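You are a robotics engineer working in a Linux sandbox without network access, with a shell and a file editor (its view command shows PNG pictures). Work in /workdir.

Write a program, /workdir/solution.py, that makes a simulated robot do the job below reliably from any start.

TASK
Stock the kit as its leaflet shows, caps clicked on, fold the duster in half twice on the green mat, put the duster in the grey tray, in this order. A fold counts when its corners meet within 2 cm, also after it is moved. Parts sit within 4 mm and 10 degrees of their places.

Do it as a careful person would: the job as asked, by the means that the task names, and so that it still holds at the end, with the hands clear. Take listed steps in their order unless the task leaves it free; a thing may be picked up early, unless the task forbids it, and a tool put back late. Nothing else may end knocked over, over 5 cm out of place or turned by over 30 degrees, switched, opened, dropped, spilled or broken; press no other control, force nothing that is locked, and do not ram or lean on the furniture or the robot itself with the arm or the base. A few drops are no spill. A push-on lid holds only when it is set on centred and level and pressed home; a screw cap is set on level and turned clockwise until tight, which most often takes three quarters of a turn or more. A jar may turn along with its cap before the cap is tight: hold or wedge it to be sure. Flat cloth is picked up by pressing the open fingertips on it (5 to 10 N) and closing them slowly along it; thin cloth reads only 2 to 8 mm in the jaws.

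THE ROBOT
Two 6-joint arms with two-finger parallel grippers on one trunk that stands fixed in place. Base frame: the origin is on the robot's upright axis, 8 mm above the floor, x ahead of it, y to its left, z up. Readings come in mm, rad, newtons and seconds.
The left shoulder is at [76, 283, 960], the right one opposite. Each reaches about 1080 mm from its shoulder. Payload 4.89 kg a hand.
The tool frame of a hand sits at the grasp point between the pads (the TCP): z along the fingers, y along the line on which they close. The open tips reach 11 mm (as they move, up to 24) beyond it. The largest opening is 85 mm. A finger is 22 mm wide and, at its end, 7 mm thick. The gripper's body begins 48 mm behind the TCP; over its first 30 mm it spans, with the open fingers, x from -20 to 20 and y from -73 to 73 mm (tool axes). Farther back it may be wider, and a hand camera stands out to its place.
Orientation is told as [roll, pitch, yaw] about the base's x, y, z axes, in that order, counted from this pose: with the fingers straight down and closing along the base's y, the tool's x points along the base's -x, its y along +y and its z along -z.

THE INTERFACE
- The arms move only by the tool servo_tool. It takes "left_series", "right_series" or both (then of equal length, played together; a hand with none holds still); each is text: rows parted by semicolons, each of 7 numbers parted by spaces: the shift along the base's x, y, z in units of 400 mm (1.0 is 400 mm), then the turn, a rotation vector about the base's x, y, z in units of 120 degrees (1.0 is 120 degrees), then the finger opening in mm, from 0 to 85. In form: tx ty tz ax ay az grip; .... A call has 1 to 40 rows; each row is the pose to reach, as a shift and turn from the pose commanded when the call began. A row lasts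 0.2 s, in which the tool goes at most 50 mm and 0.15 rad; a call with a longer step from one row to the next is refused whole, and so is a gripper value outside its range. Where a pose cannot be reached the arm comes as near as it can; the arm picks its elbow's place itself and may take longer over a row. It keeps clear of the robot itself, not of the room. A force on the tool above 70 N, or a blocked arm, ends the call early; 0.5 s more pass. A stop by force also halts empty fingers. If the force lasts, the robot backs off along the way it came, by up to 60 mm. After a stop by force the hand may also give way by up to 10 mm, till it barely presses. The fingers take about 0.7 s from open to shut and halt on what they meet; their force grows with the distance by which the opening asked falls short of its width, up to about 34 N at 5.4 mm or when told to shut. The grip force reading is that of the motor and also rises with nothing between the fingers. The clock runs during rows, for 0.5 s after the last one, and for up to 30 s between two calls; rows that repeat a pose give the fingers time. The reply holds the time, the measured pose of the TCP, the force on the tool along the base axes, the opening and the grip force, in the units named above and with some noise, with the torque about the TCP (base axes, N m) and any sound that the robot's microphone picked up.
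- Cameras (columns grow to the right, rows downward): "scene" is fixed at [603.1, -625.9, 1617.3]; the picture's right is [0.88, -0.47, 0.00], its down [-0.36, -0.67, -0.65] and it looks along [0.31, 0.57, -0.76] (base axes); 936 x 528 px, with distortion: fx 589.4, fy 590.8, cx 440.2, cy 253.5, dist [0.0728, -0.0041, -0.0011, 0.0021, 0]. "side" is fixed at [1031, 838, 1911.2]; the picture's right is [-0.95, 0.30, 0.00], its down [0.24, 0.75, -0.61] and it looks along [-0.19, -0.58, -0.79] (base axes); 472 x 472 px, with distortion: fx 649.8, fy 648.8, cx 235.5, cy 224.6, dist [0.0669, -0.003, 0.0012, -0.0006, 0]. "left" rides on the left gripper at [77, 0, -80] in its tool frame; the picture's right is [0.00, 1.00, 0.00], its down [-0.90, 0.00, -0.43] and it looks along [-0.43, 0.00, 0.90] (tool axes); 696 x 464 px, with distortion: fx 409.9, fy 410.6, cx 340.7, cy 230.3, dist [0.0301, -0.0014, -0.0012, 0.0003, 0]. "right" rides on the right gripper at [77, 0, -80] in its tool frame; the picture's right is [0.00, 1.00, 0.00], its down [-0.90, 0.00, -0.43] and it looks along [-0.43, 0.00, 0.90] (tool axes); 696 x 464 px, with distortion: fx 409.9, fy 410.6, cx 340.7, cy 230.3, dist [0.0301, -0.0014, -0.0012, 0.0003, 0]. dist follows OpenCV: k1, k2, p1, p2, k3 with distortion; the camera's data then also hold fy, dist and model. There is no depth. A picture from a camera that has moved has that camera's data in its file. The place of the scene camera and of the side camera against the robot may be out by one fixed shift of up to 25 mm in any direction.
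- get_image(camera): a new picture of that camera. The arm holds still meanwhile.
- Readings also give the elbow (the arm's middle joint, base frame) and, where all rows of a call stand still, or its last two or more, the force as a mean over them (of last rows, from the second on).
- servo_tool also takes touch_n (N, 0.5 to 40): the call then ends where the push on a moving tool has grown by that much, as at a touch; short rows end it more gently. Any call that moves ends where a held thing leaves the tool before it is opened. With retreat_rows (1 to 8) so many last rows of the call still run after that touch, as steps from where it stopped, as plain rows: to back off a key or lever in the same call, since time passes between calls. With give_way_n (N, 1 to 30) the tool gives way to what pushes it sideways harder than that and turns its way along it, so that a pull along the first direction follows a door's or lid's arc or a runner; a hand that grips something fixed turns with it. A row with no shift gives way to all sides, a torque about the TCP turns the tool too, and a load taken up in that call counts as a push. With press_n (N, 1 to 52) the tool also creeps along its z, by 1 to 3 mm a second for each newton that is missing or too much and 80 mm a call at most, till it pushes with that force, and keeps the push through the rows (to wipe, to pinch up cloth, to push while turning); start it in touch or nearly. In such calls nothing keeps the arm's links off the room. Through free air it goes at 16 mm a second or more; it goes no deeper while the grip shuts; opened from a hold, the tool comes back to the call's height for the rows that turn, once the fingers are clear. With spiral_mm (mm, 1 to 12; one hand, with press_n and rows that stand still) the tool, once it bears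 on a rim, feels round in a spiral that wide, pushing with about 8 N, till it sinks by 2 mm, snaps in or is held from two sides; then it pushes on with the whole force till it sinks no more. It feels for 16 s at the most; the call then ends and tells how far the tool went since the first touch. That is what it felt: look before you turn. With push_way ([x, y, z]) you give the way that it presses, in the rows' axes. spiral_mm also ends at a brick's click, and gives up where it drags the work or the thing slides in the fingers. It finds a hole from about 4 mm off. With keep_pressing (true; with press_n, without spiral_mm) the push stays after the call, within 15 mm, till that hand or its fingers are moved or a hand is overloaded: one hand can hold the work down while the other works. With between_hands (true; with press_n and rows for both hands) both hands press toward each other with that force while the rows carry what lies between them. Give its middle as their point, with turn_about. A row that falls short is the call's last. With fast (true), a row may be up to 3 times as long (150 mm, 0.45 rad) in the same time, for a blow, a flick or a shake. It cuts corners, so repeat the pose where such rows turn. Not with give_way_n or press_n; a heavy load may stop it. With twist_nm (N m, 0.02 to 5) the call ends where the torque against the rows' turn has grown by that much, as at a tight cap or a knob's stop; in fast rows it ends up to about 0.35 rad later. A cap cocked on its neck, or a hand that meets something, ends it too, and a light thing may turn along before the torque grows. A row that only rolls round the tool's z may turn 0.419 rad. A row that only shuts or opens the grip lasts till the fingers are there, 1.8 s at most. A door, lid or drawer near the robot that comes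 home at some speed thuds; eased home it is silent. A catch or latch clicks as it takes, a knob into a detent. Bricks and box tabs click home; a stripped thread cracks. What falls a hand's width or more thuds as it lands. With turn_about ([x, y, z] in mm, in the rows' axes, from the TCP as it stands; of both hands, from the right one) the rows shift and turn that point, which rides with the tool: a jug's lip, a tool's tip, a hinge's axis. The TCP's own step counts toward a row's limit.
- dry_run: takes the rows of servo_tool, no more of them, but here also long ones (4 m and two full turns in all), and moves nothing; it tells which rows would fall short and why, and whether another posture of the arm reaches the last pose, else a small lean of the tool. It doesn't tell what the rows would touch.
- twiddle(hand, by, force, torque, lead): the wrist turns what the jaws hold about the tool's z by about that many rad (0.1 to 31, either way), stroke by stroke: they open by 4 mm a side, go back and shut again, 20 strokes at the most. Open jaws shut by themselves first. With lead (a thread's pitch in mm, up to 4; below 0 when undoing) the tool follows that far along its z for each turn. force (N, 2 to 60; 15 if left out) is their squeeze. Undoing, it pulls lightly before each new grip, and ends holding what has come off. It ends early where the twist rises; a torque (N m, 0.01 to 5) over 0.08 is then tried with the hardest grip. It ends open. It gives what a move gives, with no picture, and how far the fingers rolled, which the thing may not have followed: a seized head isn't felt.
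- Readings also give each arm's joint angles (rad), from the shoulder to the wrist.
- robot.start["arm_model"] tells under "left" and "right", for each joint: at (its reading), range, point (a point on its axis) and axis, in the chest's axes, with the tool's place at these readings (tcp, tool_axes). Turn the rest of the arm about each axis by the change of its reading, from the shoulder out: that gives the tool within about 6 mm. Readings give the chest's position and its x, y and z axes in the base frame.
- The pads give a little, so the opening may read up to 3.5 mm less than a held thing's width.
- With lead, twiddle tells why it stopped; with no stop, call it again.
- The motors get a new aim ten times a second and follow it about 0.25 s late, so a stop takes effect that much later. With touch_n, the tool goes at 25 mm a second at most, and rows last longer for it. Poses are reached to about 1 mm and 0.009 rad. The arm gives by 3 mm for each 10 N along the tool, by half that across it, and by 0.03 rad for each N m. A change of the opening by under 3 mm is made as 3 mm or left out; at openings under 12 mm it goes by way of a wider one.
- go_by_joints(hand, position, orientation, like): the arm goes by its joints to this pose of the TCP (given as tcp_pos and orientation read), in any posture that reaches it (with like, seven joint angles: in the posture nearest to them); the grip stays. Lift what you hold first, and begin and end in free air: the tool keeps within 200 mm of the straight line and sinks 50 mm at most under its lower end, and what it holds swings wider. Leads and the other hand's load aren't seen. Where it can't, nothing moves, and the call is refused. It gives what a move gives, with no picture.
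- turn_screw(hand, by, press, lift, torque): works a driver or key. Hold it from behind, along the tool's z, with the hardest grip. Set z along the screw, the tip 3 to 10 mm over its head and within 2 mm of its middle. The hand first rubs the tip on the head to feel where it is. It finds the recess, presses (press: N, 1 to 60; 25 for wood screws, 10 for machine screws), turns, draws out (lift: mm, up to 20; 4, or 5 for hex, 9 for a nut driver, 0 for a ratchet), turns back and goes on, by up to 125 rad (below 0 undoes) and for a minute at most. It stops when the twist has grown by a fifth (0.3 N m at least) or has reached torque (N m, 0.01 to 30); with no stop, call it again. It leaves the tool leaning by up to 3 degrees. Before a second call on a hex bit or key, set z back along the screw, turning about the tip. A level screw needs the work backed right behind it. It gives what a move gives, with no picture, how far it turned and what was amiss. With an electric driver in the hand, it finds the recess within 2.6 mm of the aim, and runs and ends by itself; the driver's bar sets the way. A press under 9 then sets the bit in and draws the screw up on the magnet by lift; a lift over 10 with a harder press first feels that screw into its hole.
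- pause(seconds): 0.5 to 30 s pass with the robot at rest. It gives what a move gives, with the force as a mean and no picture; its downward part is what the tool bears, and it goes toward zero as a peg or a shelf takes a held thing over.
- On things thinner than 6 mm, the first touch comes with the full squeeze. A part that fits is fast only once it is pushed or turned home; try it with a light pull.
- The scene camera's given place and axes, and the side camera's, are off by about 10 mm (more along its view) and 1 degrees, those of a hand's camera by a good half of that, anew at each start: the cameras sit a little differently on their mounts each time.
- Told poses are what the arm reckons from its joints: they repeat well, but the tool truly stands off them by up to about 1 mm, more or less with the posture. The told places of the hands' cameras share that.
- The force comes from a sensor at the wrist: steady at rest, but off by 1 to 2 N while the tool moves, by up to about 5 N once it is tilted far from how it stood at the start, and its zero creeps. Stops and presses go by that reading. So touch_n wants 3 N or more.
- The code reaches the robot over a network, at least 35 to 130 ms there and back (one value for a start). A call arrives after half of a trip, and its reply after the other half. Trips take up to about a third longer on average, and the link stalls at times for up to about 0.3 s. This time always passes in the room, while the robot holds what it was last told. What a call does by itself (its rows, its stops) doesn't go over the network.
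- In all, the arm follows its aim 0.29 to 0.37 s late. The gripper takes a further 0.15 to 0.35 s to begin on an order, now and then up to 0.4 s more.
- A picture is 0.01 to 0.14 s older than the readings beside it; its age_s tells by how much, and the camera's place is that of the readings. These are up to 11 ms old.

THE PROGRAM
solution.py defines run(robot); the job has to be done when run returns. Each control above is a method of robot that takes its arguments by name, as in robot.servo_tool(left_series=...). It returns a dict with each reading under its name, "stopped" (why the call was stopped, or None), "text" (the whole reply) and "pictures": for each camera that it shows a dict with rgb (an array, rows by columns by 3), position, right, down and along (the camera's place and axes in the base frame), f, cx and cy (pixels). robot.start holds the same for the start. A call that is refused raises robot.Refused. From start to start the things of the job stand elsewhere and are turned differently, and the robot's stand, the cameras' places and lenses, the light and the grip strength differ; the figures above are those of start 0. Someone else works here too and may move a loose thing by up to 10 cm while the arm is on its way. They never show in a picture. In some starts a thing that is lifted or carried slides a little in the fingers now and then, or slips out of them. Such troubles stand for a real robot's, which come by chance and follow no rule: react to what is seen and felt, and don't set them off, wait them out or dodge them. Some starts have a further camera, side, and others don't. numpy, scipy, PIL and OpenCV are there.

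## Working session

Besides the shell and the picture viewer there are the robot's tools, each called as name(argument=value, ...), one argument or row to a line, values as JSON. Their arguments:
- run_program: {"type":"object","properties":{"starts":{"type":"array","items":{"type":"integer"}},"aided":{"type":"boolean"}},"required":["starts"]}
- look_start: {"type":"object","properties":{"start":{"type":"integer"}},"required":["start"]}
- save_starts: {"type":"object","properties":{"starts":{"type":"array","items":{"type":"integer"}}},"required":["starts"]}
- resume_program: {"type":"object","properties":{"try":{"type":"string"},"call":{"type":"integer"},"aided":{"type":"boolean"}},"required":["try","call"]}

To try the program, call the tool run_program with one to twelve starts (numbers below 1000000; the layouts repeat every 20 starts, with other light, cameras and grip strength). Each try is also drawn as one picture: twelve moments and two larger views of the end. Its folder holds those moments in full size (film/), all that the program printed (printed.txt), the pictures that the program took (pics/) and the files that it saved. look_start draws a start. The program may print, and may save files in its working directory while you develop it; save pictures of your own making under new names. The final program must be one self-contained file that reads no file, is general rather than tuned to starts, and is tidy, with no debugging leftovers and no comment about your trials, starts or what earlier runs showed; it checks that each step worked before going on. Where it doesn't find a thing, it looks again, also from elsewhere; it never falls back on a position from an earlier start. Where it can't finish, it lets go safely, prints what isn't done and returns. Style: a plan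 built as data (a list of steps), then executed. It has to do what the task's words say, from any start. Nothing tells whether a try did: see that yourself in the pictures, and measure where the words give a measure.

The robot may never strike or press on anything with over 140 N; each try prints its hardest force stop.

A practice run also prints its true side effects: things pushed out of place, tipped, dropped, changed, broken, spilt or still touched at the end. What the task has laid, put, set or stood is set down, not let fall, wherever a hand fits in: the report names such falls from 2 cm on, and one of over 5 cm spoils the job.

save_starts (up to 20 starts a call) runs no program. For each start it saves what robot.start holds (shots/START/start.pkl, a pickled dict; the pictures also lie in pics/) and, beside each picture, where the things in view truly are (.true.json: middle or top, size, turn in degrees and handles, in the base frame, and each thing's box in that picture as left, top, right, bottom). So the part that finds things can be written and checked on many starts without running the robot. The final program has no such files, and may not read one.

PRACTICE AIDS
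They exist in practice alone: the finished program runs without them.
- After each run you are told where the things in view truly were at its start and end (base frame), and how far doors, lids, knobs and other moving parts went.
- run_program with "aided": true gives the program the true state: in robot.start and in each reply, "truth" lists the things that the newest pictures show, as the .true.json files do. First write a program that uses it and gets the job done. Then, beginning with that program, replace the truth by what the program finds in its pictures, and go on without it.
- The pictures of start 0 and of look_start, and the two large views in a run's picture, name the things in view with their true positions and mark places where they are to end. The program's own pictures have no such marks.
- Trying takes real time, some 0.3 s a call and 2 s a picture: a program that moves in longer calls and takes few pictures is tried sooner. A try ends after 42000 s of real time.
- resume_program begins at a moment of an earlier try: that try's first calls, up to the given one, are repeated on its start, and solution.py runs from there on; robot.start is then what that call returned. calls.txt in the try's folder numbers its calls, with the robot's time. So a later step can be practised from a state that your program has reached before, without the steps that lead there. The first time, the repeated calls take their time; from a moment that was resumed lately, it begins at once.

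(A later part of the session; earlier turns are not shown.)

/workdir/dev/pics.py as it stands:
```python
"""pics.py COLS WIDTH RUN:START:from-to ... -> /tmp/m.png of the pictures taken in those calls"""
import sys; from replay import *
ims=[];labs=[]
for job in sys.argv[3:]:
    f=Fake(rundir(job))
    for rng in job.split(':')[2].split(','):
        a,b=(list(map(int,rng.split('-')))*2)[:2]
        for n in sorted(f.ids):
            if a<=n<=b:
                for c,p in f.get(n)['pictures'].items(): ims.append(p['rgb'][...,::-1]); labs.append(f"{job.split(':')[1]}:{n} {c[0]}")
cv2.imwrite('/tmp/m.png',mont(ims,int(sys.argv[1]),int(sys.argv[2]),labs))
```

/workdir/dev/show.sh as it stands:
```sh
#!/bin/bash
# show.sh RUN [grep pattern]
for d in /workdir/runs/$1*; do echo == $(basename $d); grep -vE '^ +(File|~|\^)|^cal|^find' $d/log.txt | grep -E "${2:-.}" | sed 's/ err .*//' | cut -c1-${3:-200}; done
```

```bash
cd /workdir && cat src/20_vision.py src/30_kit.py src/60_bench.py
```

```text
# ---------------------------------------------------------------------------------- pictures

# Boxes of hue, saturation and value, in pictures scaled so that the kit is a middle grey.
ANY = (-360, 360)
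COLOURS = {
    "white": [((-10, 70), (0.05, 0.2), (0.35, 9)), (ANY, (0, 0.2), (0.72, 9))],
    "teal": [((125, 195), (0.17, 1), (0.08, 9))],
    "purple": [((250, 310), (0.15, 1), (0.08, 9)), ((-50, -10), (0.1, 0.3), (0.08, 9))],
    "red": [((-8, 11), (0.6, 1), (0.15, 9))],
    "yellow": [((39, 56), (0.72, 1), (0.25, 9))],
    "black": [(ANY, (0, 0.55), (0, 0.2))],
    "orange": [((11, 25), (0.62, 1), (0.55, 9)), ((11, 23), (0.76, 1), (0.3, 9))],
    "blue": [((208, 240), (0.3, 1), (0.06, 9))],
    "pink": [((-35, -3), (0.25, 0.72), (0.15, 9))],
    "green": [((115, 165), (0.18, 1), (0.08, 9))],
    "table": [((28, 46), (0.2, 0.43), (0.22, 9))],
}


def sample(image, pixels):
    """Image values at pixel places of any shape; NaN outside the image."""
    flat = np.clip(pixels.reshape(-1, 2), -9, 9999).astype(np.float32)
    rows = np.resize(flat, (len(flat) // 1024 + 1, 1024, 2))
    values = cv2.remap(image, rows, None, cv2.INTER_LINEAR, borderValue=(np.nan,) * 3)
    return values.reshape(-1, *image.shape[2:])[:len(flat)].reshape(pixels.shape[:-1] + image.shape[2:])


class Shot:
    """A picture with its camera, corrected for the mount's error and the colour cast."""

    def __init__(self, picture, trim=np.zeros(6), gain=1.0):
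        axes = np.column_stack([picture["right"], picture["down"], picture["along"]])
        told = Pose(np.array(picture["position"], float), Rotation.from_matrix(axes).as_matrix())
        self.pose = told.nudged(trim)
        self.rgb = (picture["rgb"] * gain / 255).astype(np.float32)
        self.focus = np.array([picture["f"], picture.get("fy", picture["f"])])
        self.centre = np.array([picture["cx"], picture["cy"]])
        self.lens = picture.get("dist", [0] * 5)
        self.hidden = np.zeros(self.rgb.shape[:2], bool)
        self.masks = {}

    def pixels(self, local):
        """Where points given in the camera's own frame appear."""
        flat = np.clip(local[..., :2] / np.maximum(local[..., 2:], 1e-3), -2, 2)
        x, y = flat[..., 0], flat[..., 1]
        k1, k2, p1, p2, k3 = self.lens
        r = x * x + y * y
        bulge = 1 + r * (k1 + r * (k2 + r * k3)) + 2 * (p1 * y + p2 * x)
        return np.stack([x * bulge + p2 * r, y * bulge + p1 * r], -1) * self.focus + self.centre

    def project(self, points):
        return self.pixels(self.pose.inverse(points))

    def at(self, image, points):
        return sample(image, self.project(points))

    def mask(self, colour):
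        """1 where the picture has that colour, 0 where it has not, NaN where it is hidden."""
        if colour not in self.masks:
            mask = self.darkness() if colour == "dark" else self.coloured(COLOURS[colour])
            self.masks[colour] = np.where(self.hidden, np.nan, mask)
        return self.masks[colour]

    def darkness(self):
        """High where the picture is much darker than its surroundings."""
        grey = cv2.GaussianBlur(self.rgb.mean(2), (0, 0), 1) + 0.01
        return np.clip(1.6 * (1 - grey / cv2.dilate(grey, np.ones((21, 21)))), 0, 1)

    def coloured(self, boxes):
        hsv = cv2.cvtColor(cv2.GaussianBlur(self.rgb, (0, 0), 0.8), cv2.COLOR_RGB2HSV)
        hsv[..., 0] = (hsv[..., 0] + 50) % 360 - 50
        mask = np.any([cv2.inRange(hsv, *np.array(box, float).T) for box in boxes], 0)
        return cv2.GaussianBlur(mask.astype(np.float32), (0, 0), 0.8)

    def cover(self, points):
        """The pixels that a convex body covers, and a narrow border."""
        hull = cv2.convexHull(self.project(points).round().astype(np.int32))
        covered = cv2.fillConvexPoly(np.zeros(self.hidden.shape, np.uint8), hull, 1)
        return cv2.polylines(covered, [hull], True, 1, 3) > 0


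def match_outline(rgb, mask, corners, reach):
    """Seeks the edge of a masked region across the convex outline of some pixels.

    Gives weights that mix the corners into outline points, the outline's normals there,
    the edge found along each normal, and which points of the outline were in view.
    """
    hull = cv2.convexHull(corners.astype(np.float32), returnPoints=False).ravel()
    sides = corners[np.roll(hull, -1)] - corners[hull]
    marks = np.r_[0, np.cumsum(norm(sides, axis=1))]
    spots = np.interp((np.arange(80) + 0.5) / 80 * marks[-1], marks, np.arange(len(marks)))
    side = np.minimum(spots.astype(int), len(hull) - 1)
    share, pick = (spots - side)[:, None], np.eye(len(corners))
    mix = pick[hull[side]] * (1 - share) + pick[np.roll(hull, -1)[side]] * share
    normals = unit(sides[side][:, ::-1] * [1, -1])
    offsets = np.arange(-reach - 2.5, reach + 2.6, 0.5)
    lines = (mix @ corners)[:, None] + offsets[:, None] * normals[:, None]
    strips = lines + np.array([-1, 0, 1])[:, None, None, None] * unit(sides[side])[:, None]
    colour, inside = sample(rgb, strips).mean(0), sample(mask, strips).mean(0)
    drop = np.nan_to_num(inside[:, :-10] - inside[:, 10:])
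    slope = np.nan_to_num(norm(colour[:, 3:-7] - colour[:, 7:-3], axis=-1))
    best, each = np.argmax(slope * np.clip(drop, 0, 0.5), 1), np.arange(len(mix))
    near = np.abs(offsets[5:-5] - offsets[5 + best, None]) <= 1.5
    peak = near * np.maximum(slope - 0.6 * slope[each, best, None], 0) + 1e-9
    found = mix @ corners + normals * (peak @ offsets[5:-5] / peak.sum(1))[:, None]
    good = (drop[each, best] > 0.3) & (slope[each, best] > 0.25 * np.percentile(slope[each, best], 80))
    return mix[good], normals[good], found[good], np.isfinite(inside.sum(1)) | good


def fit_outlines(model, images, spread, reaches=(8, 4, 2), start=None, weights=None):
    """Finds the numbers for which the outlines that model(numbers) gives lie on edges.

    images holds a picture and a mask for each outline, spread the likely size of each number.
    Gives the numbers and, for each outline, the share of it that met an edge.
    """
    numbers = np.zeros(len(spread)) if start is None else start

    def gaps(trial):
        return [np.sum((mix @ corners - found) * normals, 1)
                for corners, (mix, normals, found, _) in zip(model(trial), matches)]

    def cost(trial):
        gap = np.concatenate(gaps(trial)) / (0.25 * reach)
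        return np.r_[weight * np.sign(gap) * np.sqrt(np.log1p(gap ** 2)), trial / spread]

    for reach in reaches:
        matches = [match_outline(*image, corners, reach)
                   for image, corners in zip(images, model(numbers))]
        weight = np.repeat(weights or [1] * len(images), [len(match[0]) for match in matches])
        numbers = least_squares(cost, numbers, x_scale=spread, ftol=1e-4, method="lm").x
    return numbers, np.array([np.sum(np.abs(gap) < 1.2) / max(match[3].sum(), 30)
                              for gap, match in zip(gaps(numbers), matches)])


# ----------------------------------------------------------------------------------- the kit

SOCKET_Y = np.array([94.0, 48, 6, -28, -60, -96])
SOCKET_RADIUS = np.array([17.0, 17, 13, 8, 8, 10])
ROW = np.array([150.0, 0, 39.5])
SOCKET_FLOOR, TRAY_FLOOR = 8, 4
RIMS = np.array([ROW + Y * y + lathe([(0, radius)], 64) for y, radius in zip(SOCKET_Y, SOCKET_RADIUS)])
PADS = np.array([[[6.5, y, 10.3], [-6.5, y, 10.3], [-9.7, y, 9], [-11, y, 5.8], [-11, y, -10],
                  [4, y, -10]] for y in (-42.6, 42.6)])
SEARCH_HEIGHT = 770
CALIBRATION_VIEWS = {"left": [(330, 0.3, 0, 1.2), (330, 0.3, 0, -1.2), (230, 0.5, 0, 0)],
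                     "right": [(400, 0.7, 0, 0.8), (400, 0.7, 0, -0.8), (300, 0.7, 0, 0)]}


def spot_kit(shot):
    """The kit's rough frame, from its row of six dark holes, or None."""
    xs, ys, cell = np.arange(250, 1350, 1.5), np.arange(-800, 900, 1.5), 1.5
    grey = shot.at(shot.rgb.mean(2), lattice(xs, ys, [SEARCH_HEIGHT])).reshape(len(xs), -1)
    grey = cv2.GaussianBlur(np.nan_to_num(grey), (0, 0), 0.8)
    dark = grey < 0.62 * cv2.morphologyEx(grey, cv2.MORPH_CLOSE, np.ones((27, 27)))
    _, _, stats, centres = cv2.connectedComponentsWithStats(dark.astype(np.uint8))
    radii = np.sqrt(stats[:, 4] / np.pi) * cell
    round_ones = (radii > 4) & (radii < 26) & (stats[:, 2:4].max(1) * cell < 2.7 * radii)
    holes, radii = centres[round_ones, ::-1] * cell + [xs[0], ys[0]], radii[round_ones]
    for first, last in permutations(holes, 2):
        along = (first - last) / np.ptp(SOCKET_Y)
        scale = norm(along)
        if not 0.7 < scale < 1.4:
            continue
        middle = first - along * SOCKET_Y[0]
        gaps = norm(middle + SOCKET_Y[:, None, None] * along - holes, axis=2)
        sizes = radii[gaps.argmin(1)] / scale
        if gaps.min(1).max() < 3 and np.abs(sizes - SOCKET_RADIUS).max() < 2.5:
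            centre = shot.pose.p + (np.r_[middle, SEARCH_HEIGHT] - shot.pose.p) / scale
            axes = turn(Z * (bearing(along) - np.pi / 2))
            return Pose(centre - axes @ ROW, axes)
    return None


def search_kit(rig):
    """Looks for the kit in the first pictures, then from above all over the table."""
    def shots():
        yield from (Shot(picture) for picture in rig.robot.start["pictures"].values())
        for x, y in product((820, 650, 1000), (200, 450, -50)):
            rig.go("left", rig.view_pose("left", np.array([x, y, SEARCH_HEIGHT]), 430, 0.5))
            yield rig.look("left")

    for rough in filter(None, map(spot_kit, shots())):
        rig.go("left", rig.view_pose("left", rough(ROW), 380, 0.45))
        kit = spot_kit(rig.look("left"))
        if kit:
            return kit
    raise Setback("the kit is not to be seen")


def rough_mount(fingers, mount):
    """The shift of a hand's camera that brings the open pads onto their outline in a picture."""
    edges = np.linspace(PADS[:, [0, 3]], PADS[:, [1, 4]], 8)
    outward = 1.5 * np.array([Z, -X])
    shifts = lattice(np.arange(-20, 21), np.arange(-20, 21), np.arange(-24, 25, 2))
    grey = np.log(cv2.GaussianBlur(fingers.rgb.mean(2), (0, 0), 1.5) + 0.03)
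    outer, inner = (sample(grey, fingers.pixels(mount.inverse(spots.reshape(-1, 3)) - shifts[:, None]))
                    for spots in (edges + outward, edges - outward))
    return shifts[np.argmax(np.nan_to_num(np.minimum(outer - inner, 0.6)).mean(1))]


def calibrate(rig, hand, kit):
    """Finds how a camera sits on its hand, and its colour cast, from the fingers and the sockets."""
    rig.trim[hand], rig.gain[hand] = np.zeros(6), np.ones(3)
    shots = []
    for view in CALIBRATION_VIEWS[hand]:
        rig.go(hand, rig.view_pose(hand, kit(ROW), *view))
        shots.append(rig.look(hand))
    fingers, mount = Shot(rig.robot.start["pictures"][hand]), rig.mount[hand]
    fingers.rgb = np.mean([shot.rgb for shot in (fingers, *shots)], 0)
    shift = rough_mount(fingers, mount)
    kit = next((spot + shot.pose.R @ shift for shot in shots[::-1] if (spot := spot_kit(shot))), kit)

    def kit_at(numbers):
        return kit.nudged(np.r_[numbers[6:9], 0, 0, numbers[9]])

    def appearances(numbers, points):
        return [shot.pixels(shot.pose.nudged(numbers[:6]).inverse(kit_at(numbers)(points)))
                for shot in shots]

    def model(numbers):
        pads = fingers.pixels(mount.nudged(numbers[:6]).inverse(PADS))
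        return [*pads, *np.concatenate(appearances(numbers, RIMS))]

    images = [(fingers.rgb, fingers.darkness())] * len(PADS)
    for shot in shots:
        images += [(shot.rgb, shot.darkness())] * len(RIMS)
    numbers, seen = fit_outlines(model, images, [8] * 3 + [10] * 3 + [20] * 4, (10, 6, 3, 2),
                                 np.r_[shift, np.zeros(7)], [10, 10] + [1] * (len(images) - 2))
    if seen[:2].min() < 0.3 or seen[2:].reshape(len(shots), -1).mean(1).min() < 0.4:
        raise Setback(f"the {hand} camera could not be calibrated")
    top = appearances(numbers, ROW + lattice([-24, 24], np.arange(-100, 101, 10), [0]))
    greys = np.vstack([sample(shot.rgb, pixels) for shot, pixels in zip(shots, top)])
    rig.trim[hand], rig.gain[hand] = numbers[:6], 0.5 / np.nanmedian(greys, 0)
    return kit_at(numbers)


# ---------------------------------------------------------------------------------- stocking

STOCK = {WHITE: 1, TEAL: 1, TUBE: 1, SOFT: 1, BRASS: 1, PEN: 1, CAP: 3, PEN_CAP: 1}
CAP_SEAT = {CAP: 68, PEN_CAP: 78}
SURVEY_VIEWS = [(200, 100, 0.35, -0.5), (200, 330, 0.35, 0.5), (20, 330, 0.35, 1.0),
                (-150, 300, 0.25, 0.6), (-150, 100, 0.3, -0.6), (20, 120, 0.35, -0.8)]
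FURTHER_VIEWS = [(-100, -150, 0.4, -0.5), (180, -150, 0.5, 0.0)]
NEAR_SHIFTS = lattice(np.arange(-15, 16, 1.5), np.arange(-15, 16, 1.5), np.arange(-45, 46, 15))
FAR_SHIFTS = lattice(np.arange(-120, 121, 4), np.arange(-120, 121, 4), np.arange(-400, 401, 50))
REGRASP_PRICE = 4
FAIR_FIT = 0.33


def bore_shade(shot, cap):
    """How bright the middle of a cap's foot is against its rim; NaN where that is not in view."""
    middle, rim = cap.pose(lathe([(0, 1), (0, 3)])), cap.pose(lathe([(0, cap.kind.radius - 2)]))
    facing = unit(cap.pose.p - shot.pose.p) @ cap.pose.axis
    if facing > 0.3 and shot.at(shot.mask(cap.kind.colour), rim).mean() > 0.7:
        return np.median(shot.at(shot.rgb.max(2), middle)) / np.median(shot.at(shot.rgb.max(2), rim))
    return np.nan


def head_contrast(shot, part):
    """How much the place of a lying part's head stands out from what is beside it."""
    spine = part.pose(Z * np.linspace(part.kind.body[-1][0] + 3, part.kind.length - 3, 8)[:, None])
    beside = 11 * unit(np.cross(part.pose.axis, part.middle - shot.pose.p))
    left, middle, right = (shot.at(shot.rgb, spine + side * beside) for side in (-1, 0, 1))
    return np.nansum(np.minimum(norm(middle - left, axis=1), norm(middle - right, axis=1)))


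class Bench:
    """The kit and its parts as last seen, and the left hand's work on them."""

    def __init__(self, rig, kit):
        self.rig, self.kit = rig, kit
        self.loose, self.clutter = [], Relief(kit)
        self.stacks = [[] for _ in SOCKET_Y]
        self.held = self.taken_at = None

    def seat(self, kind, index):
        foot = [ROW[0], SOCKET_Y[index], SOCKET_FLOOR + CAP_SEAT.get(kind, 0)]
        return Part(kind, Pose(self.kit(foot), self.kit.R))

    def fitted(self, but=None):
        return [self.seat(kind, index) for index, stack in enumerate(self.stacks) if index != but
                for kind in stack]

    def room(self, but_part=None, but_socket=None):
        parts = [part for part in self.loose if part is not but_part] + self.fitted(but_socket)
        return Room(self.kit, parts, self.clutter)

    def lift_needed(self, room, pose):
        local = hand_points(self.rig.opening["left"])
        local = np.vstack([local, self.held.solid()]) if self.held else local
        return room.lift_needed(arm_points("left", pose, local))

    def travel(self, goal):
        """Rises as far as the way calls for, crosses over and comes down to the goal."""
        now, room = self.rig.pose("left"), self.room()
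        level = max(pose.p[2] + self.lift_needed(room, pose)
                    for pose in trace({"left": [now, goal]}, 15)["left"])
        above = [pose + Z * (level - pose.p[2]) for pose in (now, goal) if level > pose.p[2] + 1]
        self.rig.go("left", *(in_range("left", pose) for pose in above), goal, step=35)

    def look_from(self, pose):
        self.travel(in_range("left", pose + Z * max(self.lift_needed(self.room(), pose), 0)))
        shot = self.rig.look("left")
        if self.held:
            shot.hidden |= shot.cover(self.rig.pose("left")(self.held.solid()))
        return shot

    def look_at(self, target, distance, tilt, side=0.0):
        return self.look_from(self.rig.view_pose("left", target, distance, tilt, side, side))

    def survey(self):
        """Finds the loose parts and whatever else stands about; looks farther if some are missing."""
        self.rig.opening["left"] = OPEN
        wanted, shots = Counter(STOCK) - Counter(part.kind for part in self.fitted()), []
        for views, rightmost in ((SURVEY_VIEWS, -150), (FURTHER_VIEWS, -290)):
            shots += [self.look_at(self.kit([x, y, 20]), 380, *view) for x, y, *view in views]
            for shot, part in product(shots, self.fitted()):
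                shot.hidden |= shot.cover(part.solid())
            area = self.kit(lattice(np.arange(-220, 400, 2), np.arange(rightmost, 470, 2), [0]))
            self.loose = [part for kind, count in wanted.items()
                          for part in spot_parts(shots, self.kit, kind, count, area)]
            self.clutter = clutter_relief(shots, self.kit, self.loose)
            if len(self.loose) == wanted.total():
                break

    def track_kit(self, shot, shifts, index=None):
        """Follows the kit by what its sockets show, one above all; gives how well each fits."""
        row = self.kit + self.kit.R @ ROW
        tops = [self.seat(stack[-1], slot) if stack else Part(SOCKETS[slot], row + row.R @ Y * y)
                for slot, (stack, y) in enumerate(zip(self.stacks, SOCKET_Y))]
        depths = [max(row.p[2] - top.pose.p[2], 0) for top in tops]
        bodies = [row.inverse(top.body(sunk)) for top, sunk in zip(tops, depths)]
        spins, scores = turn(Z * shifts[:, 2:] / 1000), 0
        for top, sunk in zip(tops, depths):
            feet = row(spins @ row.inverse(top.pose.p) + shifts * LEVEL)
            scores += likeness([shot], top.kind, feet, Z, sunk)

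        def row_at(numbers):
            return row.nudged(np.r_[numbers * LEVEL, numbers * Z])

        rough = shifts[scores.argmax()]
        images = [body_images([shot], Part(top.kind, row_at(rough) @ row.inverse @ top.pose))[0]
                  for top in tops]
        numbers, seen = fit_outlines(
            lambda numbers: [shot.project(row_at(numbers)(body)) for body in bodies], images,
            np.ptp(shifts, 0) / 4, (6, 3, 2), rough, [1 + 2 * (slot == index) for slot in range(6)])
        if (np.median(seen) if index is None else seen[index]) > FAIR_FIT:
            self.kit = row_at(numbers) @ row.inverse @ self.kit
        return seen

    def check_socket(self, index, axes):
        """Tells whether a socket looks as it should, from close by and with the tool's axes as given."""
        top = self.kit(ROW + Y * SOCKET_Y[index] + Z * 35 * bool(self.stacks[index]))
        poses = [Pose(top - axes @ [10, aside, 115], axes) for aside in (-40, 40)]
        return any(self.track_kit(self.look_from(pose), NEAR_SHIFTS, index)[index] > FAIR_FIT
                   for pose in sorted(poses, key=lambda pose: wrist("left", pose)[1]))

    def review(self):
        """Finds the kit afresh, also where it was moved; gives how well each socket fits."""
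        for distance, shifts in ((270, NEAR_SHIFTS), (380, FAR_SHIFTS)):
            seen = self.track_kit(self.look_at(self.kit(ROW), distance, 0.5), shifts)
            if np.median(seen) > FAIR_FIT:
                return seen
        raise Setback("the kit is not to be seen")

    def orient(self, part):
        """The part, with its foot at the end where a close look shows it."""
        if part.kind.head and part.upright:
            return part
        if part.kind.head:
            shot = self.look_at(part.middle, 230, 0.2)
            ends = [sharpen([shot], end)[0] for end in (part, part.reversed())]
            return max(ends, key=lambda end: head_contrast(shot, end))
        outward = turn(-Z * bearing(part.middle - SHOULDER["left"]))
        ends = sorted([part, part.reversed()], key=lambda end: (Z - X) @ outward @ end.pose.axis)
        for tilt, end in product((0.25, 0.45) if part.upright else (0.7, 0.45), ends):
            side = 0 if part.upright else bearing(outward @ end.pose.axis)
            shot = self.look_at(end.pose.p, 200, tilt, side)
            end = sharpen([shot], end)[0]
            if np.isfinite(shade := bore_shade(shot, end)):
                return end if shade < 0.73 else sharpen([shot], end.reversed())[0]
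        raise Setback(f"the {part.kind.name} is not where it was")

    def holding(self):
        return self.held and -4 < self.rig.width("left") - 2 * self.held.kind.radius < 2.5

    def take(self, part, grasp):
        """Looks once more from close by, closes on the part and checks that it is in the jaws."""
        rig, name = self.rig, part.kind.name
        if not grasp.hold:
            raise Setback(f"there is no way to grasp the {name}")
        rig.opening["left"] = grasp.opening
        self.travel(grasp.take + -75 * grasp.take.axis)
        seen, fit = sharpen([rig.look("left")], part)
        if fit < FAIR_FIT:
            raise Setback(f"the {name} is not where it was")
        take = seen.pose @ part.pose.inverse @ grasp.take
        if not rig.follow({"left": [take + -60 * take.axis, take]}, touch_n=6):
            rig.settle("left", 0 * Z, take.p)
        elif norm(rig.pose("left").p - take.p) > 3:
            raise Setback(f"the hand met something on its way to the {name}")
        rig.grip("left", 2 * part.kind.radius - 7)
        self.taken_at = rig.pose("left")
        self.held = Part(part.kind, self.taken_at.inverse @ take @ grasp.hold)
        self.held.pose += -Y * self.held.middle
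        if not self.holding():
            raise Setback(f"the {name} is not in the jaws")
        self.loose.remove(part)
        rig.go("left", self.taken_at + Z * 25, step=10)

    def check_hold(self, axes):
        """Sees how the part sits in the fingers; gives the tool's axes that have it upright."""
        shot, hand = self.rig.look("left"), self.rig.pose("left")
        part, fit = refine([shot], Part(self.held.kind, hand @ self.held.pose), 0, HELD, (12, 6, 3, 2))
        if fit > FAIR_FIT:
            self.held.pose = hand.inverse @ part.pose
        return turn(swing(axes @ self.held.pose.axis, Z)) @ axes

    def lower(self, axes, foot, depth):
        """Lines the held part up depth above its place and lets it down till it touches."""
        rig, point = self.rig, self.held.pose.p
        entry = Pose(foot - axes @ point + Z * (depth + 5), axes)
        self.travel(entry + Z * 18)
        if not rig.follow({"left": [entry]}, touch_n=4):
            rig.settle("left", point, entry(point))
            if not rig.shift("left", -Z * (depth + 12), touch_n=4):
                raise Setback(f"the {self.held.kind.name} found nothing to rest on")
        if not self.holding():
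            raise Setback(f"the {self.held.kind.name} has slipped out")

    def height_over(self, place):
        return self.rig.pose("left")(self.held.pose.p)[2] - place[2]

    def release(self):
        self.rig.relax("left")
        self.rig.grip("left", max(2 * self.held.kind.radius, self.rig.width("left")) + LEAVE_PLAY)
        self.held = None
        self.rig.shift("left", -55 * self.rig.pose("left").axis, step=20)

    def route(self, part, index):
        """The grasp for a part, and where to lay it in the tray if it is better taken twice."""
        room, goal = self.room(part), (self.seat(part.kind, index).pose, self.room(part, index))
        grasp, stage = plan_grasp(room, part, *goal), None
        best = grasp.price - REGRASP_PRICE
        for axis in toward(np.arange(8) * np.pi / 4) if best > 8 and not part.upright else []:
            foot = self.kit([-30, 0, TRAY_FLOOR + part.kind.radius]) - axis * part.kind.length / 2
            laid = Part(part.kind, Pose(foot, turn(swing(Z, axis))))
            first = plan_grasp(room, part, laid.pose, room)
            if (price := first.price + plan_grasp(room, laid, *goal).price) < best:
                best, grasp, stage = price, first, laid
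        return grasp, stage

    def fetch(self, kind, index):
        """Takes a part so that it can go to its seat; gives the tool's axes there."""
        for _ in range(3):
            if kind not in (part.kind for part in self.loose):
                self.survey()
            number = next((n for n, part in enumerate(self.loose) if part.kind is kind), None)
            if number is None:
                raise Setback(f"no {kind.name} is to be seen")
            part = self.loose[number] = self.orient(self.loose[number])
            grasp, stage = self.route(part, index)
            self.take(part, grasp)
            if not stage:
                return grasp.leave.R
            self.lower(grasp.leave.R, stage.pose.p, 2)
            self.release()
            self.loose.insert(0, stage)
        raise Setback(f"the {kind.name} cannot be turned upright")

    def insert(self, kind, index, depth, snug):
        """Brings a part to its seat, which is that deep, and works it down to within snug of it."""
        rig, axes = self.rig, self.fetch(kind, index)
        for _ in range(3):
            if not self.check_socket(index, axes):
                self.review()
                continue
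            foot = self.seat(kind, index).pose.p
            rig.clicked = False
            self.lower(axes, foot, depth)
            if self.height_over(foot) > 4:
                rig.shift("left", -Z * (depth + 6), step=4, touch_n=10)
            for spiral in (7, 9):
                if self.height_over(foot) > snug and not rig.clicked:
                    rig.press("left", 8, spiral_mm=spiral)
            if self.height_over(foot) <= snug or rig.clicked:
                self.release()
                self.stacks[index].append(kind)
                return self.confirm(index, axes)
            if abs(depth - self.height_over(foot)) < 8:
                self.held.pose += self.held.pose.axis * (depth - 1 - self.height_over(foot))
            rig.shift("left", 25 * Z)
            axes = self.check_hold(axes) if kind.head else axes
        raise Setback(f"the {kind.name} does not go into its place")

    def confirm(self, index, axes):
        """Makes sure that the part last put in a socket is there."""
        if not self.check_socket(index, axes) and self.review()[index] < FAIR_FIT:
            raise Setback(f"the {self.stacks[index].pop().name} is not in its place")

    def press_home(self, index):
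        """Presses on a cap with the shut fingertips, harder each time, till it clicks."""
        rig, cap = self.rig, self.seat(self.stacks[index][-1], index)
        above = cap.pose(Z * (cap.kind.length + 15))
        axes = turn(Z * bearing(above - SHOULDER["left"])) @ DOWN
        axes = within_reach("left", Pose(above + Z * tip_reach(0), axes), above).R
        tip = axes @ [np.clip(-100 * axes[2, 0], -6.5, 6.5), 0, tip_reach(0) - 4.5] - 4.5 * Z
        rig.opening["left"] = 0
        self.travel(Pose(above - tip, axes))
        rig.settle("left", tip @ axes, above)
        for force in (24, 40):
            if not rig.clicked:
                rest = (rig.pose("left").p + tip - above)[2] + 35
                rig.shift("left", -Z * rest, step=3, touch_n=force)
        if not rig.clicked:
            rig.press("left", 50)
        rig.shift("left", 30 * Z, step=8)
        self.confirm(index, axes)

    def stand(self, kind, index):
        """Stands a part in its socket."""
        if kind not in self.stacks[index]:
            self.insert(kind, index, ROW[2] - SOCKET_FLOOR, 14)

    def cap(self, kind, index):
        """Sets a cap on the part in a socket and clicks it on."""
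        if kind not in self.stacks[index]:
            self.insert(kind, index, self.stacks[index][0].length - CAP_SEAT[kind], 6.5)
        for _ in range(2):
            if not self.rig.clicked:
                self.press_home(index)
        if not self.rig.clicked:
            raise Setback(f"the {kind.name} has not clicked")

    def let_go(self):
        """Puts back what the hand still holds and draws the hand clear."""
        if self.holding():
            with suppress(Setback):
                self.lower(self.taken_at.R, self.taken_at(self.held.pose.p), self.held.kind.sunk)
        if self.held:
            self.release()
        else:
            self.rig.shift("left", -40 * self.rig.pose("left").axis)

    def recover(self):
        self.let_go()
        self.review()
        self.survey()
```

```bash
cd /workdir/dev && ./show.sh 032 && ls /workdir/runs | tail -8 && ls /workdir/runs/032*5 && python3 pics.py 5 380 032:15:60-95 032:5:60-95 032:18:60-95 032:13:60-95
```

```text
== 032_start13
 pinch 37 left 2.8 [-163.  122.    0.]
 pinch 43 right 2.4 [-110. -176.    0.]
insp 64 own [[-215,200,3],[-219,-129,3],[-218,-128,1],[-212,200,1]] f1 4 2 all 329 top 21 open 0.5 sides [324,161,334,161]
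 pinch 71 left 3.5 [-214.   28.    0.]
 pinch 78 right 1.8 [-67.  26.   0.]
insp 92 own [[-234,32,1],[-211,36,10],[-226,38,5],[-225,13,1]] f1 21 17 all 28 top 29 open 0.25 sides [171,167,140,161]
 pinch 99 left 7.3 [-199.  157.    0.]
 pinch 106 right 7.3 [-70. 139.   0.]
insp 119 own [[-144,443,15],[-127,427,24],[-133,436,24],[-142,439,5]] f1 11 11 all 27 top 25 open 0.27 sides [164,173,170,160]
DONE
== 032_start15
 pinch 37 left 4.1 [-148.  139.    0.]
 pinch 43 right 3.5 [-101. -161.    0.]
insp 64 own [[-212,201,4],[-212,-129,3],[-214,-126,2],[-206,202,2]] f1 7 3 all 330 top 14 open 0.49 sides [324,162,336,162]
 pinch 71 left 4.1 [-211.   31.    0.]
 pinch 78 right 4.3 [-63.  27.   0.]
insp 92 own [[-221,34,2],[-213,23,7],[-214,26,6],[-215,26,3]] f1 10 3 all 14 top 17 open 0.26 sides [165,164,168,165]
 pinch 99 left 9.7 [-195.  154.    0.]
 pinch 106 right 3.5 [-74. 150.   0.]
insp 119 own [[-147,422,6],[-155,426,11],[-157,418,9],[-155,420,7]] f1 8 8 all 11 top 21 open 0.26 sides [172,167,164,167]
DONE
== 032_start18
 pinch 37 left 2.6 [-157.  134.    0.]
 pinch 43 right 2.6 [-104. -164.    0.]
insp 64 own [[-215,201,3],[-221,-127,2],[-222,-126,1],[-207,203,1]] f1 8 2 all 330 top 24 open 0.5 sides [324,162,332,165]
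 pinch 71 left 2.3 [-214.   30.    0.]
 pinch 78 right 2.3 [-72.  25.   0.]
insp 92 own [[-234,46,1],[-227,61,7],[-223,56,5],[-230,33,1]] f1 13 6 all 29 top 29 open 0.26 sides [175,162,153,152]
 pinch 99 left 10.6 [-192.  173.    0.]
 pinch 106 right 3.6 [-67. 152.   0.]
insp 119 own [[-135,421,5],[-143,422,21],[-137,312,17],[-151,283,5]] f1 138 110 all 140 top 36 open 0.23 sides [158,176,140,140]
DONE
== 032_start27
 pinch 37 left 3.7 [-155.  111.    0.]
 pinch 43 right 2.8 [-107. -189.    0.]
insp 64 own [[-213,202,3],[-219,-129,2],[-222,-127,1],[-209,203,1]] f1 4 4 all 332 top 13 open 0.5 sides [326,162,336,162]
 pinch 71 left 6.0 [-213.   29.    0.]
 pinch 78 right 7.1 [-67.  26.   0.]
insp 92 own [[-221,24,1],[-214,45,11],[-214,44,7],[-222,22,2]] f1 2 4 all 25 top 31 open 0.26 sides [167,162,158,153]
 pinch 99 left 9.9 [-196.  159.    0.]
 pinch 106 right 3.9 [-64. 151.   0.]
insp 119 own [[-158,418,5],[-125,437,22],[-153,256,10],[-173,246,20]] f1 173 183 all 197 top 49 open 0.25 sides [177,187,153,169]
DONE
== 032_start5
 pinch 37 left 2.7 [-159.  109.    0.]
 pinch 43 right 2.7 [ -98. -189.    0.]
insp 64 own [[-212,203,3],[-219,-124,3],[-220,-126,1],[-212,203,1]] f1 2 3 all 329 top 24 open 0.5 sides [326,161,333,159]
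 pinch 71 left 2.4 [-215.   32.    0.]
 pinch 78 right 2.0 [-72.  26.   0.]
insp 92 own [[-195,43,1],[-209,26,19],[-236,37,8],[-222,28,1]] f1 31 31 all 43 top 32 open 0.25 sides [148,172,152,155]
 pinch 99 left 6.5 [-204.  145.    0.]
 pinch 106 right 3.6 [-90. 141.   0.]
insp 119 own [[-119,387,5],[-137,404,7],[-136,433,5],[-135,380,12]] f1 19 29 all 53 top 36 open 0.23 sides [167,166,140,140]
DONE
031_start18
031_start27
031_start5
032_start13
032_start15
032_start18
032_start27
032_start5
/workdir/runs/032_start15:
calls.txt
film
film.png
log.txt
pics
printed.txt
rec.pkl
solution.py

/workdir/runs/032_start5:
calls.txt
film
film.png
log.txt
pics
printed.txt
rec.pkl
solution.py
```

View /tmp/m.png

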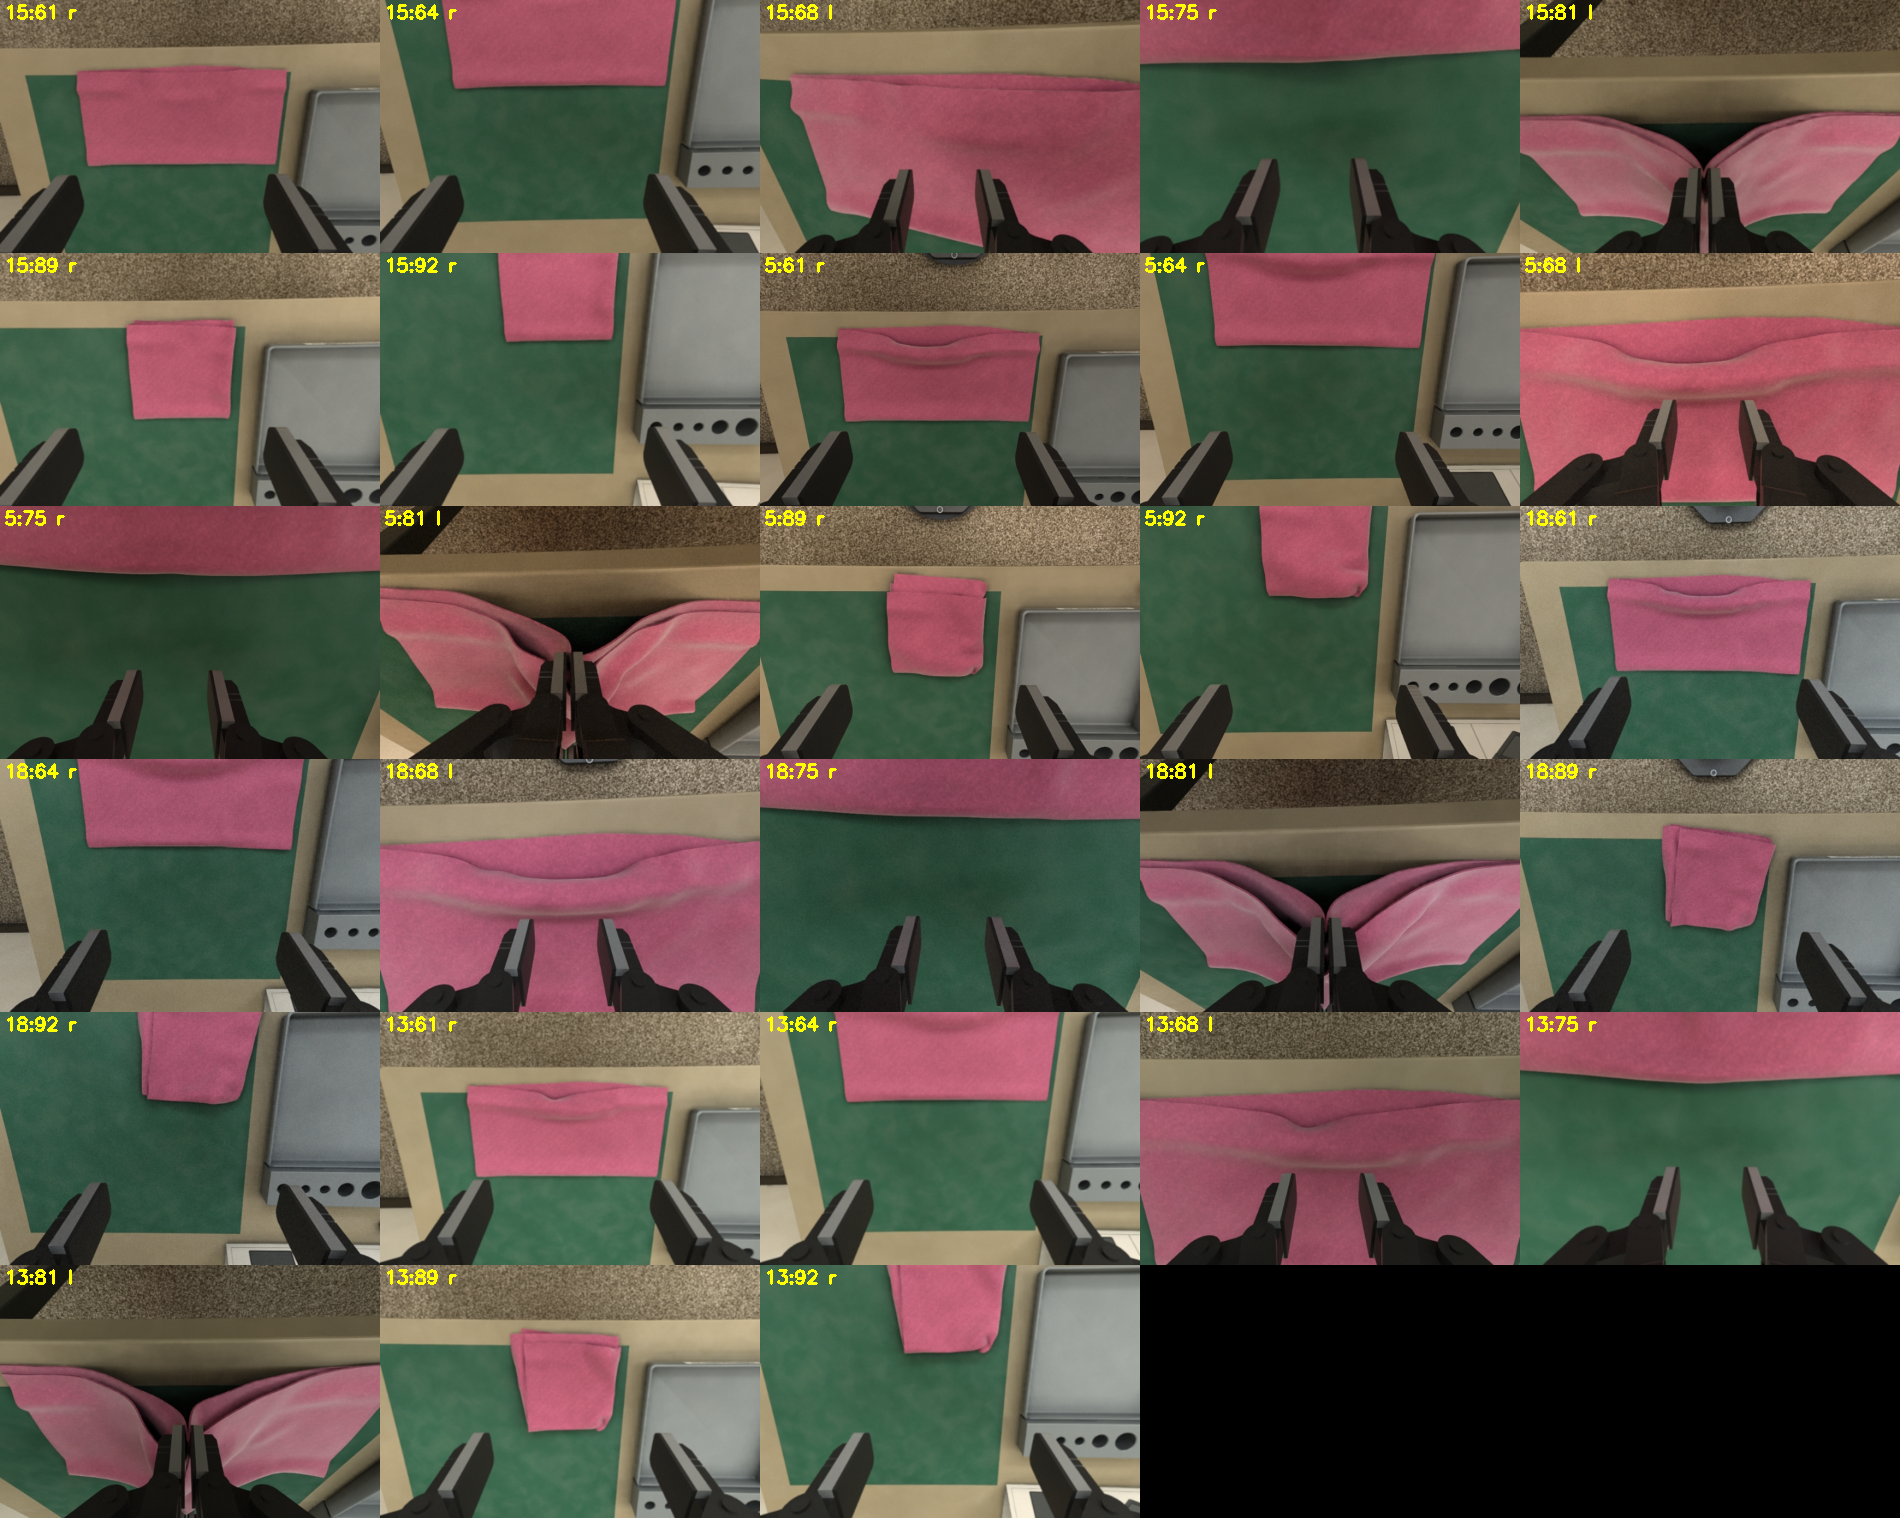

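```bash
cd /workdir/runs && diff <(sed -n '/^class Duster/,/^import pickle/p' 031_start18/solution.py) <(sed -n '/^class Duster/,/^import pickle/p' 032_start18/solution.py); cd ../dev; ./show.sh 031 insp; ./show.sh 030 insp; ./show.sh 029 insp; ./show.sh 028 insp; ls ../runs | tr '\n' ' ' | tail -c 900; python3 pics.py 5 380 031:15:55-72 031:5:55-72 031:18:55-72 031:13:55-72 031:27:55-72 032:27:55-92
```

```text
54,56c54,57
<         shares = np.pad(np.linspace(0, 1, len(openings)), 2, "edge")
<         rows = [(drift * share, 0 * Z, gap) for share, gap in zip(shares, np.pad(openings, 2, "edge"))]
<         self.rig.send({hand: rows}, press_n=force, push_way=[0, 0, -1])
---
>         rows = [(drift * abs(gap - openings[0]) / np.ptp(openings), 0 * Z, gap)
>                 for gap in np.pad(openings, 2, "edge")]
>         if self.rig.send({hand: rows}, press_n=force, push_way=[0, 0, -1]):
>             self.rig.press(hand, force, 3)
63c64
<             self.rub(hand, np.arange(opening, -1, -4), drift, force)
---
>             self.rub(hand, [*range(opening, 11, -4), 0], drift, force)
99c100,101
<         self.carry([self.couple(**tips) + 70 * Z, *course(edge, *scale * np.array([(88, 245), (88, 308), (-7, 308)]))], 30)
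---
>         self.carry([self.couple(**tips) + 70 * Z, *course(edge, *scale * np.array([(80, 245), (60, 308)]))], 30)
>         self.carry(course(edge, (-35, 308 * scale)), 10)
101c103
<         self.carry(course(edge, *scale * np.array([(-7, 283), (22, 263), (149, 141), (120, 107), (61, 44)])), 15)
---
>         self.carry(course(edge, *scale * np.array([(-35, 299), (15, 286), (55, 260), (158, 137), (124, 105), (61, 44)])), 15)
108c110
<             self.rub(hand, [0, 0, 0, *range(12, 45, 4)], -22 * ahead, 4)
---
>             self.rub(hand, [0, *range(12, 45, 4)], -22 * ahead, 4)
119,122d120
<         leant = tool_at("left", Pose(near + 35 * ahead, turn(-leftward * LEAN_AWAY) @ upright), 36, leftward).R
<         self.move({"left": [Pose(near + 18 * ahead + up * Z, leant) for up in (70, 18)]})
<         self.rub("left", [36] * 6, P3 * ahead, 4)
<         rig.shift("left", 25 * Z)
124,125c122,126
<         left = self.pinch("left", Pose(edge_near(shot, near, -ahead) + 11 * ahead, leant))
<         self.move({"left": [left + 5 * Z]})
---
>         near = edge_near(shot, near, -ahead) + P3 * ahead
>         leant = [tool_at("left", Pose(near, turn(-leftward * lean) @ upright), 36, leftward).R
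>                  for lean in (0.14, LEAN_AWAY)]
>         left = Pose(self.pinch("left", Pose(near, leant[0])).p, leant[1])
>         self.move({"left": [left + 7 * Z]})
136c137
<         self.inspect(spine + spine.R @ X * self.size / 4)
---
>         self.inspect(Pose(spine(X * self.size / 4), self.mat.R))
141c142
<         slope = hang * np.array([(0, 1), (0.07, 0.93), (0.28, 0.81), (0.72, 0.42), (1, 0.16)])
---
>         slope = hang * np.array([(0, 1.1), (0.2, 1), (0.42, 0.83), (0.8, 0.42), (1.03, 0.16)])
171c172
< P1, P2, P3 = 42, 6, 10
---
> P1, P2, P3 = 43, 7, 10
== 031_start10
insp 63 own [[-193,198,3],[-194,-131,3],[-190,-132,1],[-192,195,1]] f1 4 5 all 330 top 11 open 0.5 sides [329,162,341,161]
insp 95 own [[-187,27,1],[-189,22,6],[-195,25,4],[-194,26,3]] f1 7 7 all 10 top 17 open 0.26 sides [167,164,168,164]
== 031_start13
insp 63 own [[-190,197,4],[-194,-132,3],[-193,-132,1],[-193,193,1]] f1 6 2 all 329 top 12 open 0.5 sides [327,162,345,159]
insp 95 own [[-167,24,1],[-175,17,4],[-193,22,2],[-188,23,1]] f1 21 19 all 26 top 31 open 0.24 sides [156,153,165,162]
== 031_start15
insp 63 own [[-194,198,4],[-189,-132,3],[-192,-128,2],[-193,192,2]] f1 6 4 all 330 top 13 open 0.5 sides [330,161,345,162]
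== 031_start18
insp 63 own [[-191,197,3],[-194,-131,3],[-191,-131,1],[-195,193,1]] f1 6 4 all 329 top 16 open 0.5 sides [327,162,342,158]
insp 95 own [[-191,35,1],[-198,29,5],[-201,29,3],[-200,29,1]] f1 11 4 all 12 top 27 open 0.25 sides [164,162,167,161]
== 031_start27
== 031_start5
insp 63 own [[-197,199,3],[-193,-131,3],[-192,-131,1],[-194,197,1]] f1 5 2 all 329 top 11 open 0.5 sides [326,161,345,162]
insp 110 own [[-212,33,1],[-171,21,7],[-192,22,4],[-207,27,2]] f1 8 21 all 44 top 28 open 0.26 sides [185,138,162,161]
== 030_start14
== 029_start13
== 028_start14
002_start5 003_start5 004_start5 005_start14 006_start14 007_start14 008_start14 009_start14 010_start14 011_start14 012_start14 013_start14 014_start14 015_start5 016_start0 016_start1 016_start13 016_start18 016_start4 016_start8 017_start1 017_start12 017_start8 018_start13 018_start3 019_start13 020_start13 020_start3 021_start13 021_start3 022_start10 022_start18 022_start2 022_start6 022_start7 022_start9 023_start22 023_start24 023_start27 023_start29 024_start27 025_start24 027_start13 027_start14 027_start15 027_start18 028_start14 029_start13 030_start14 031_start10 031_start13 031_start15 031_start18 031_start27 031_start5 032_start13 032_start15 032_start18 032_start27 032_start5 
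```

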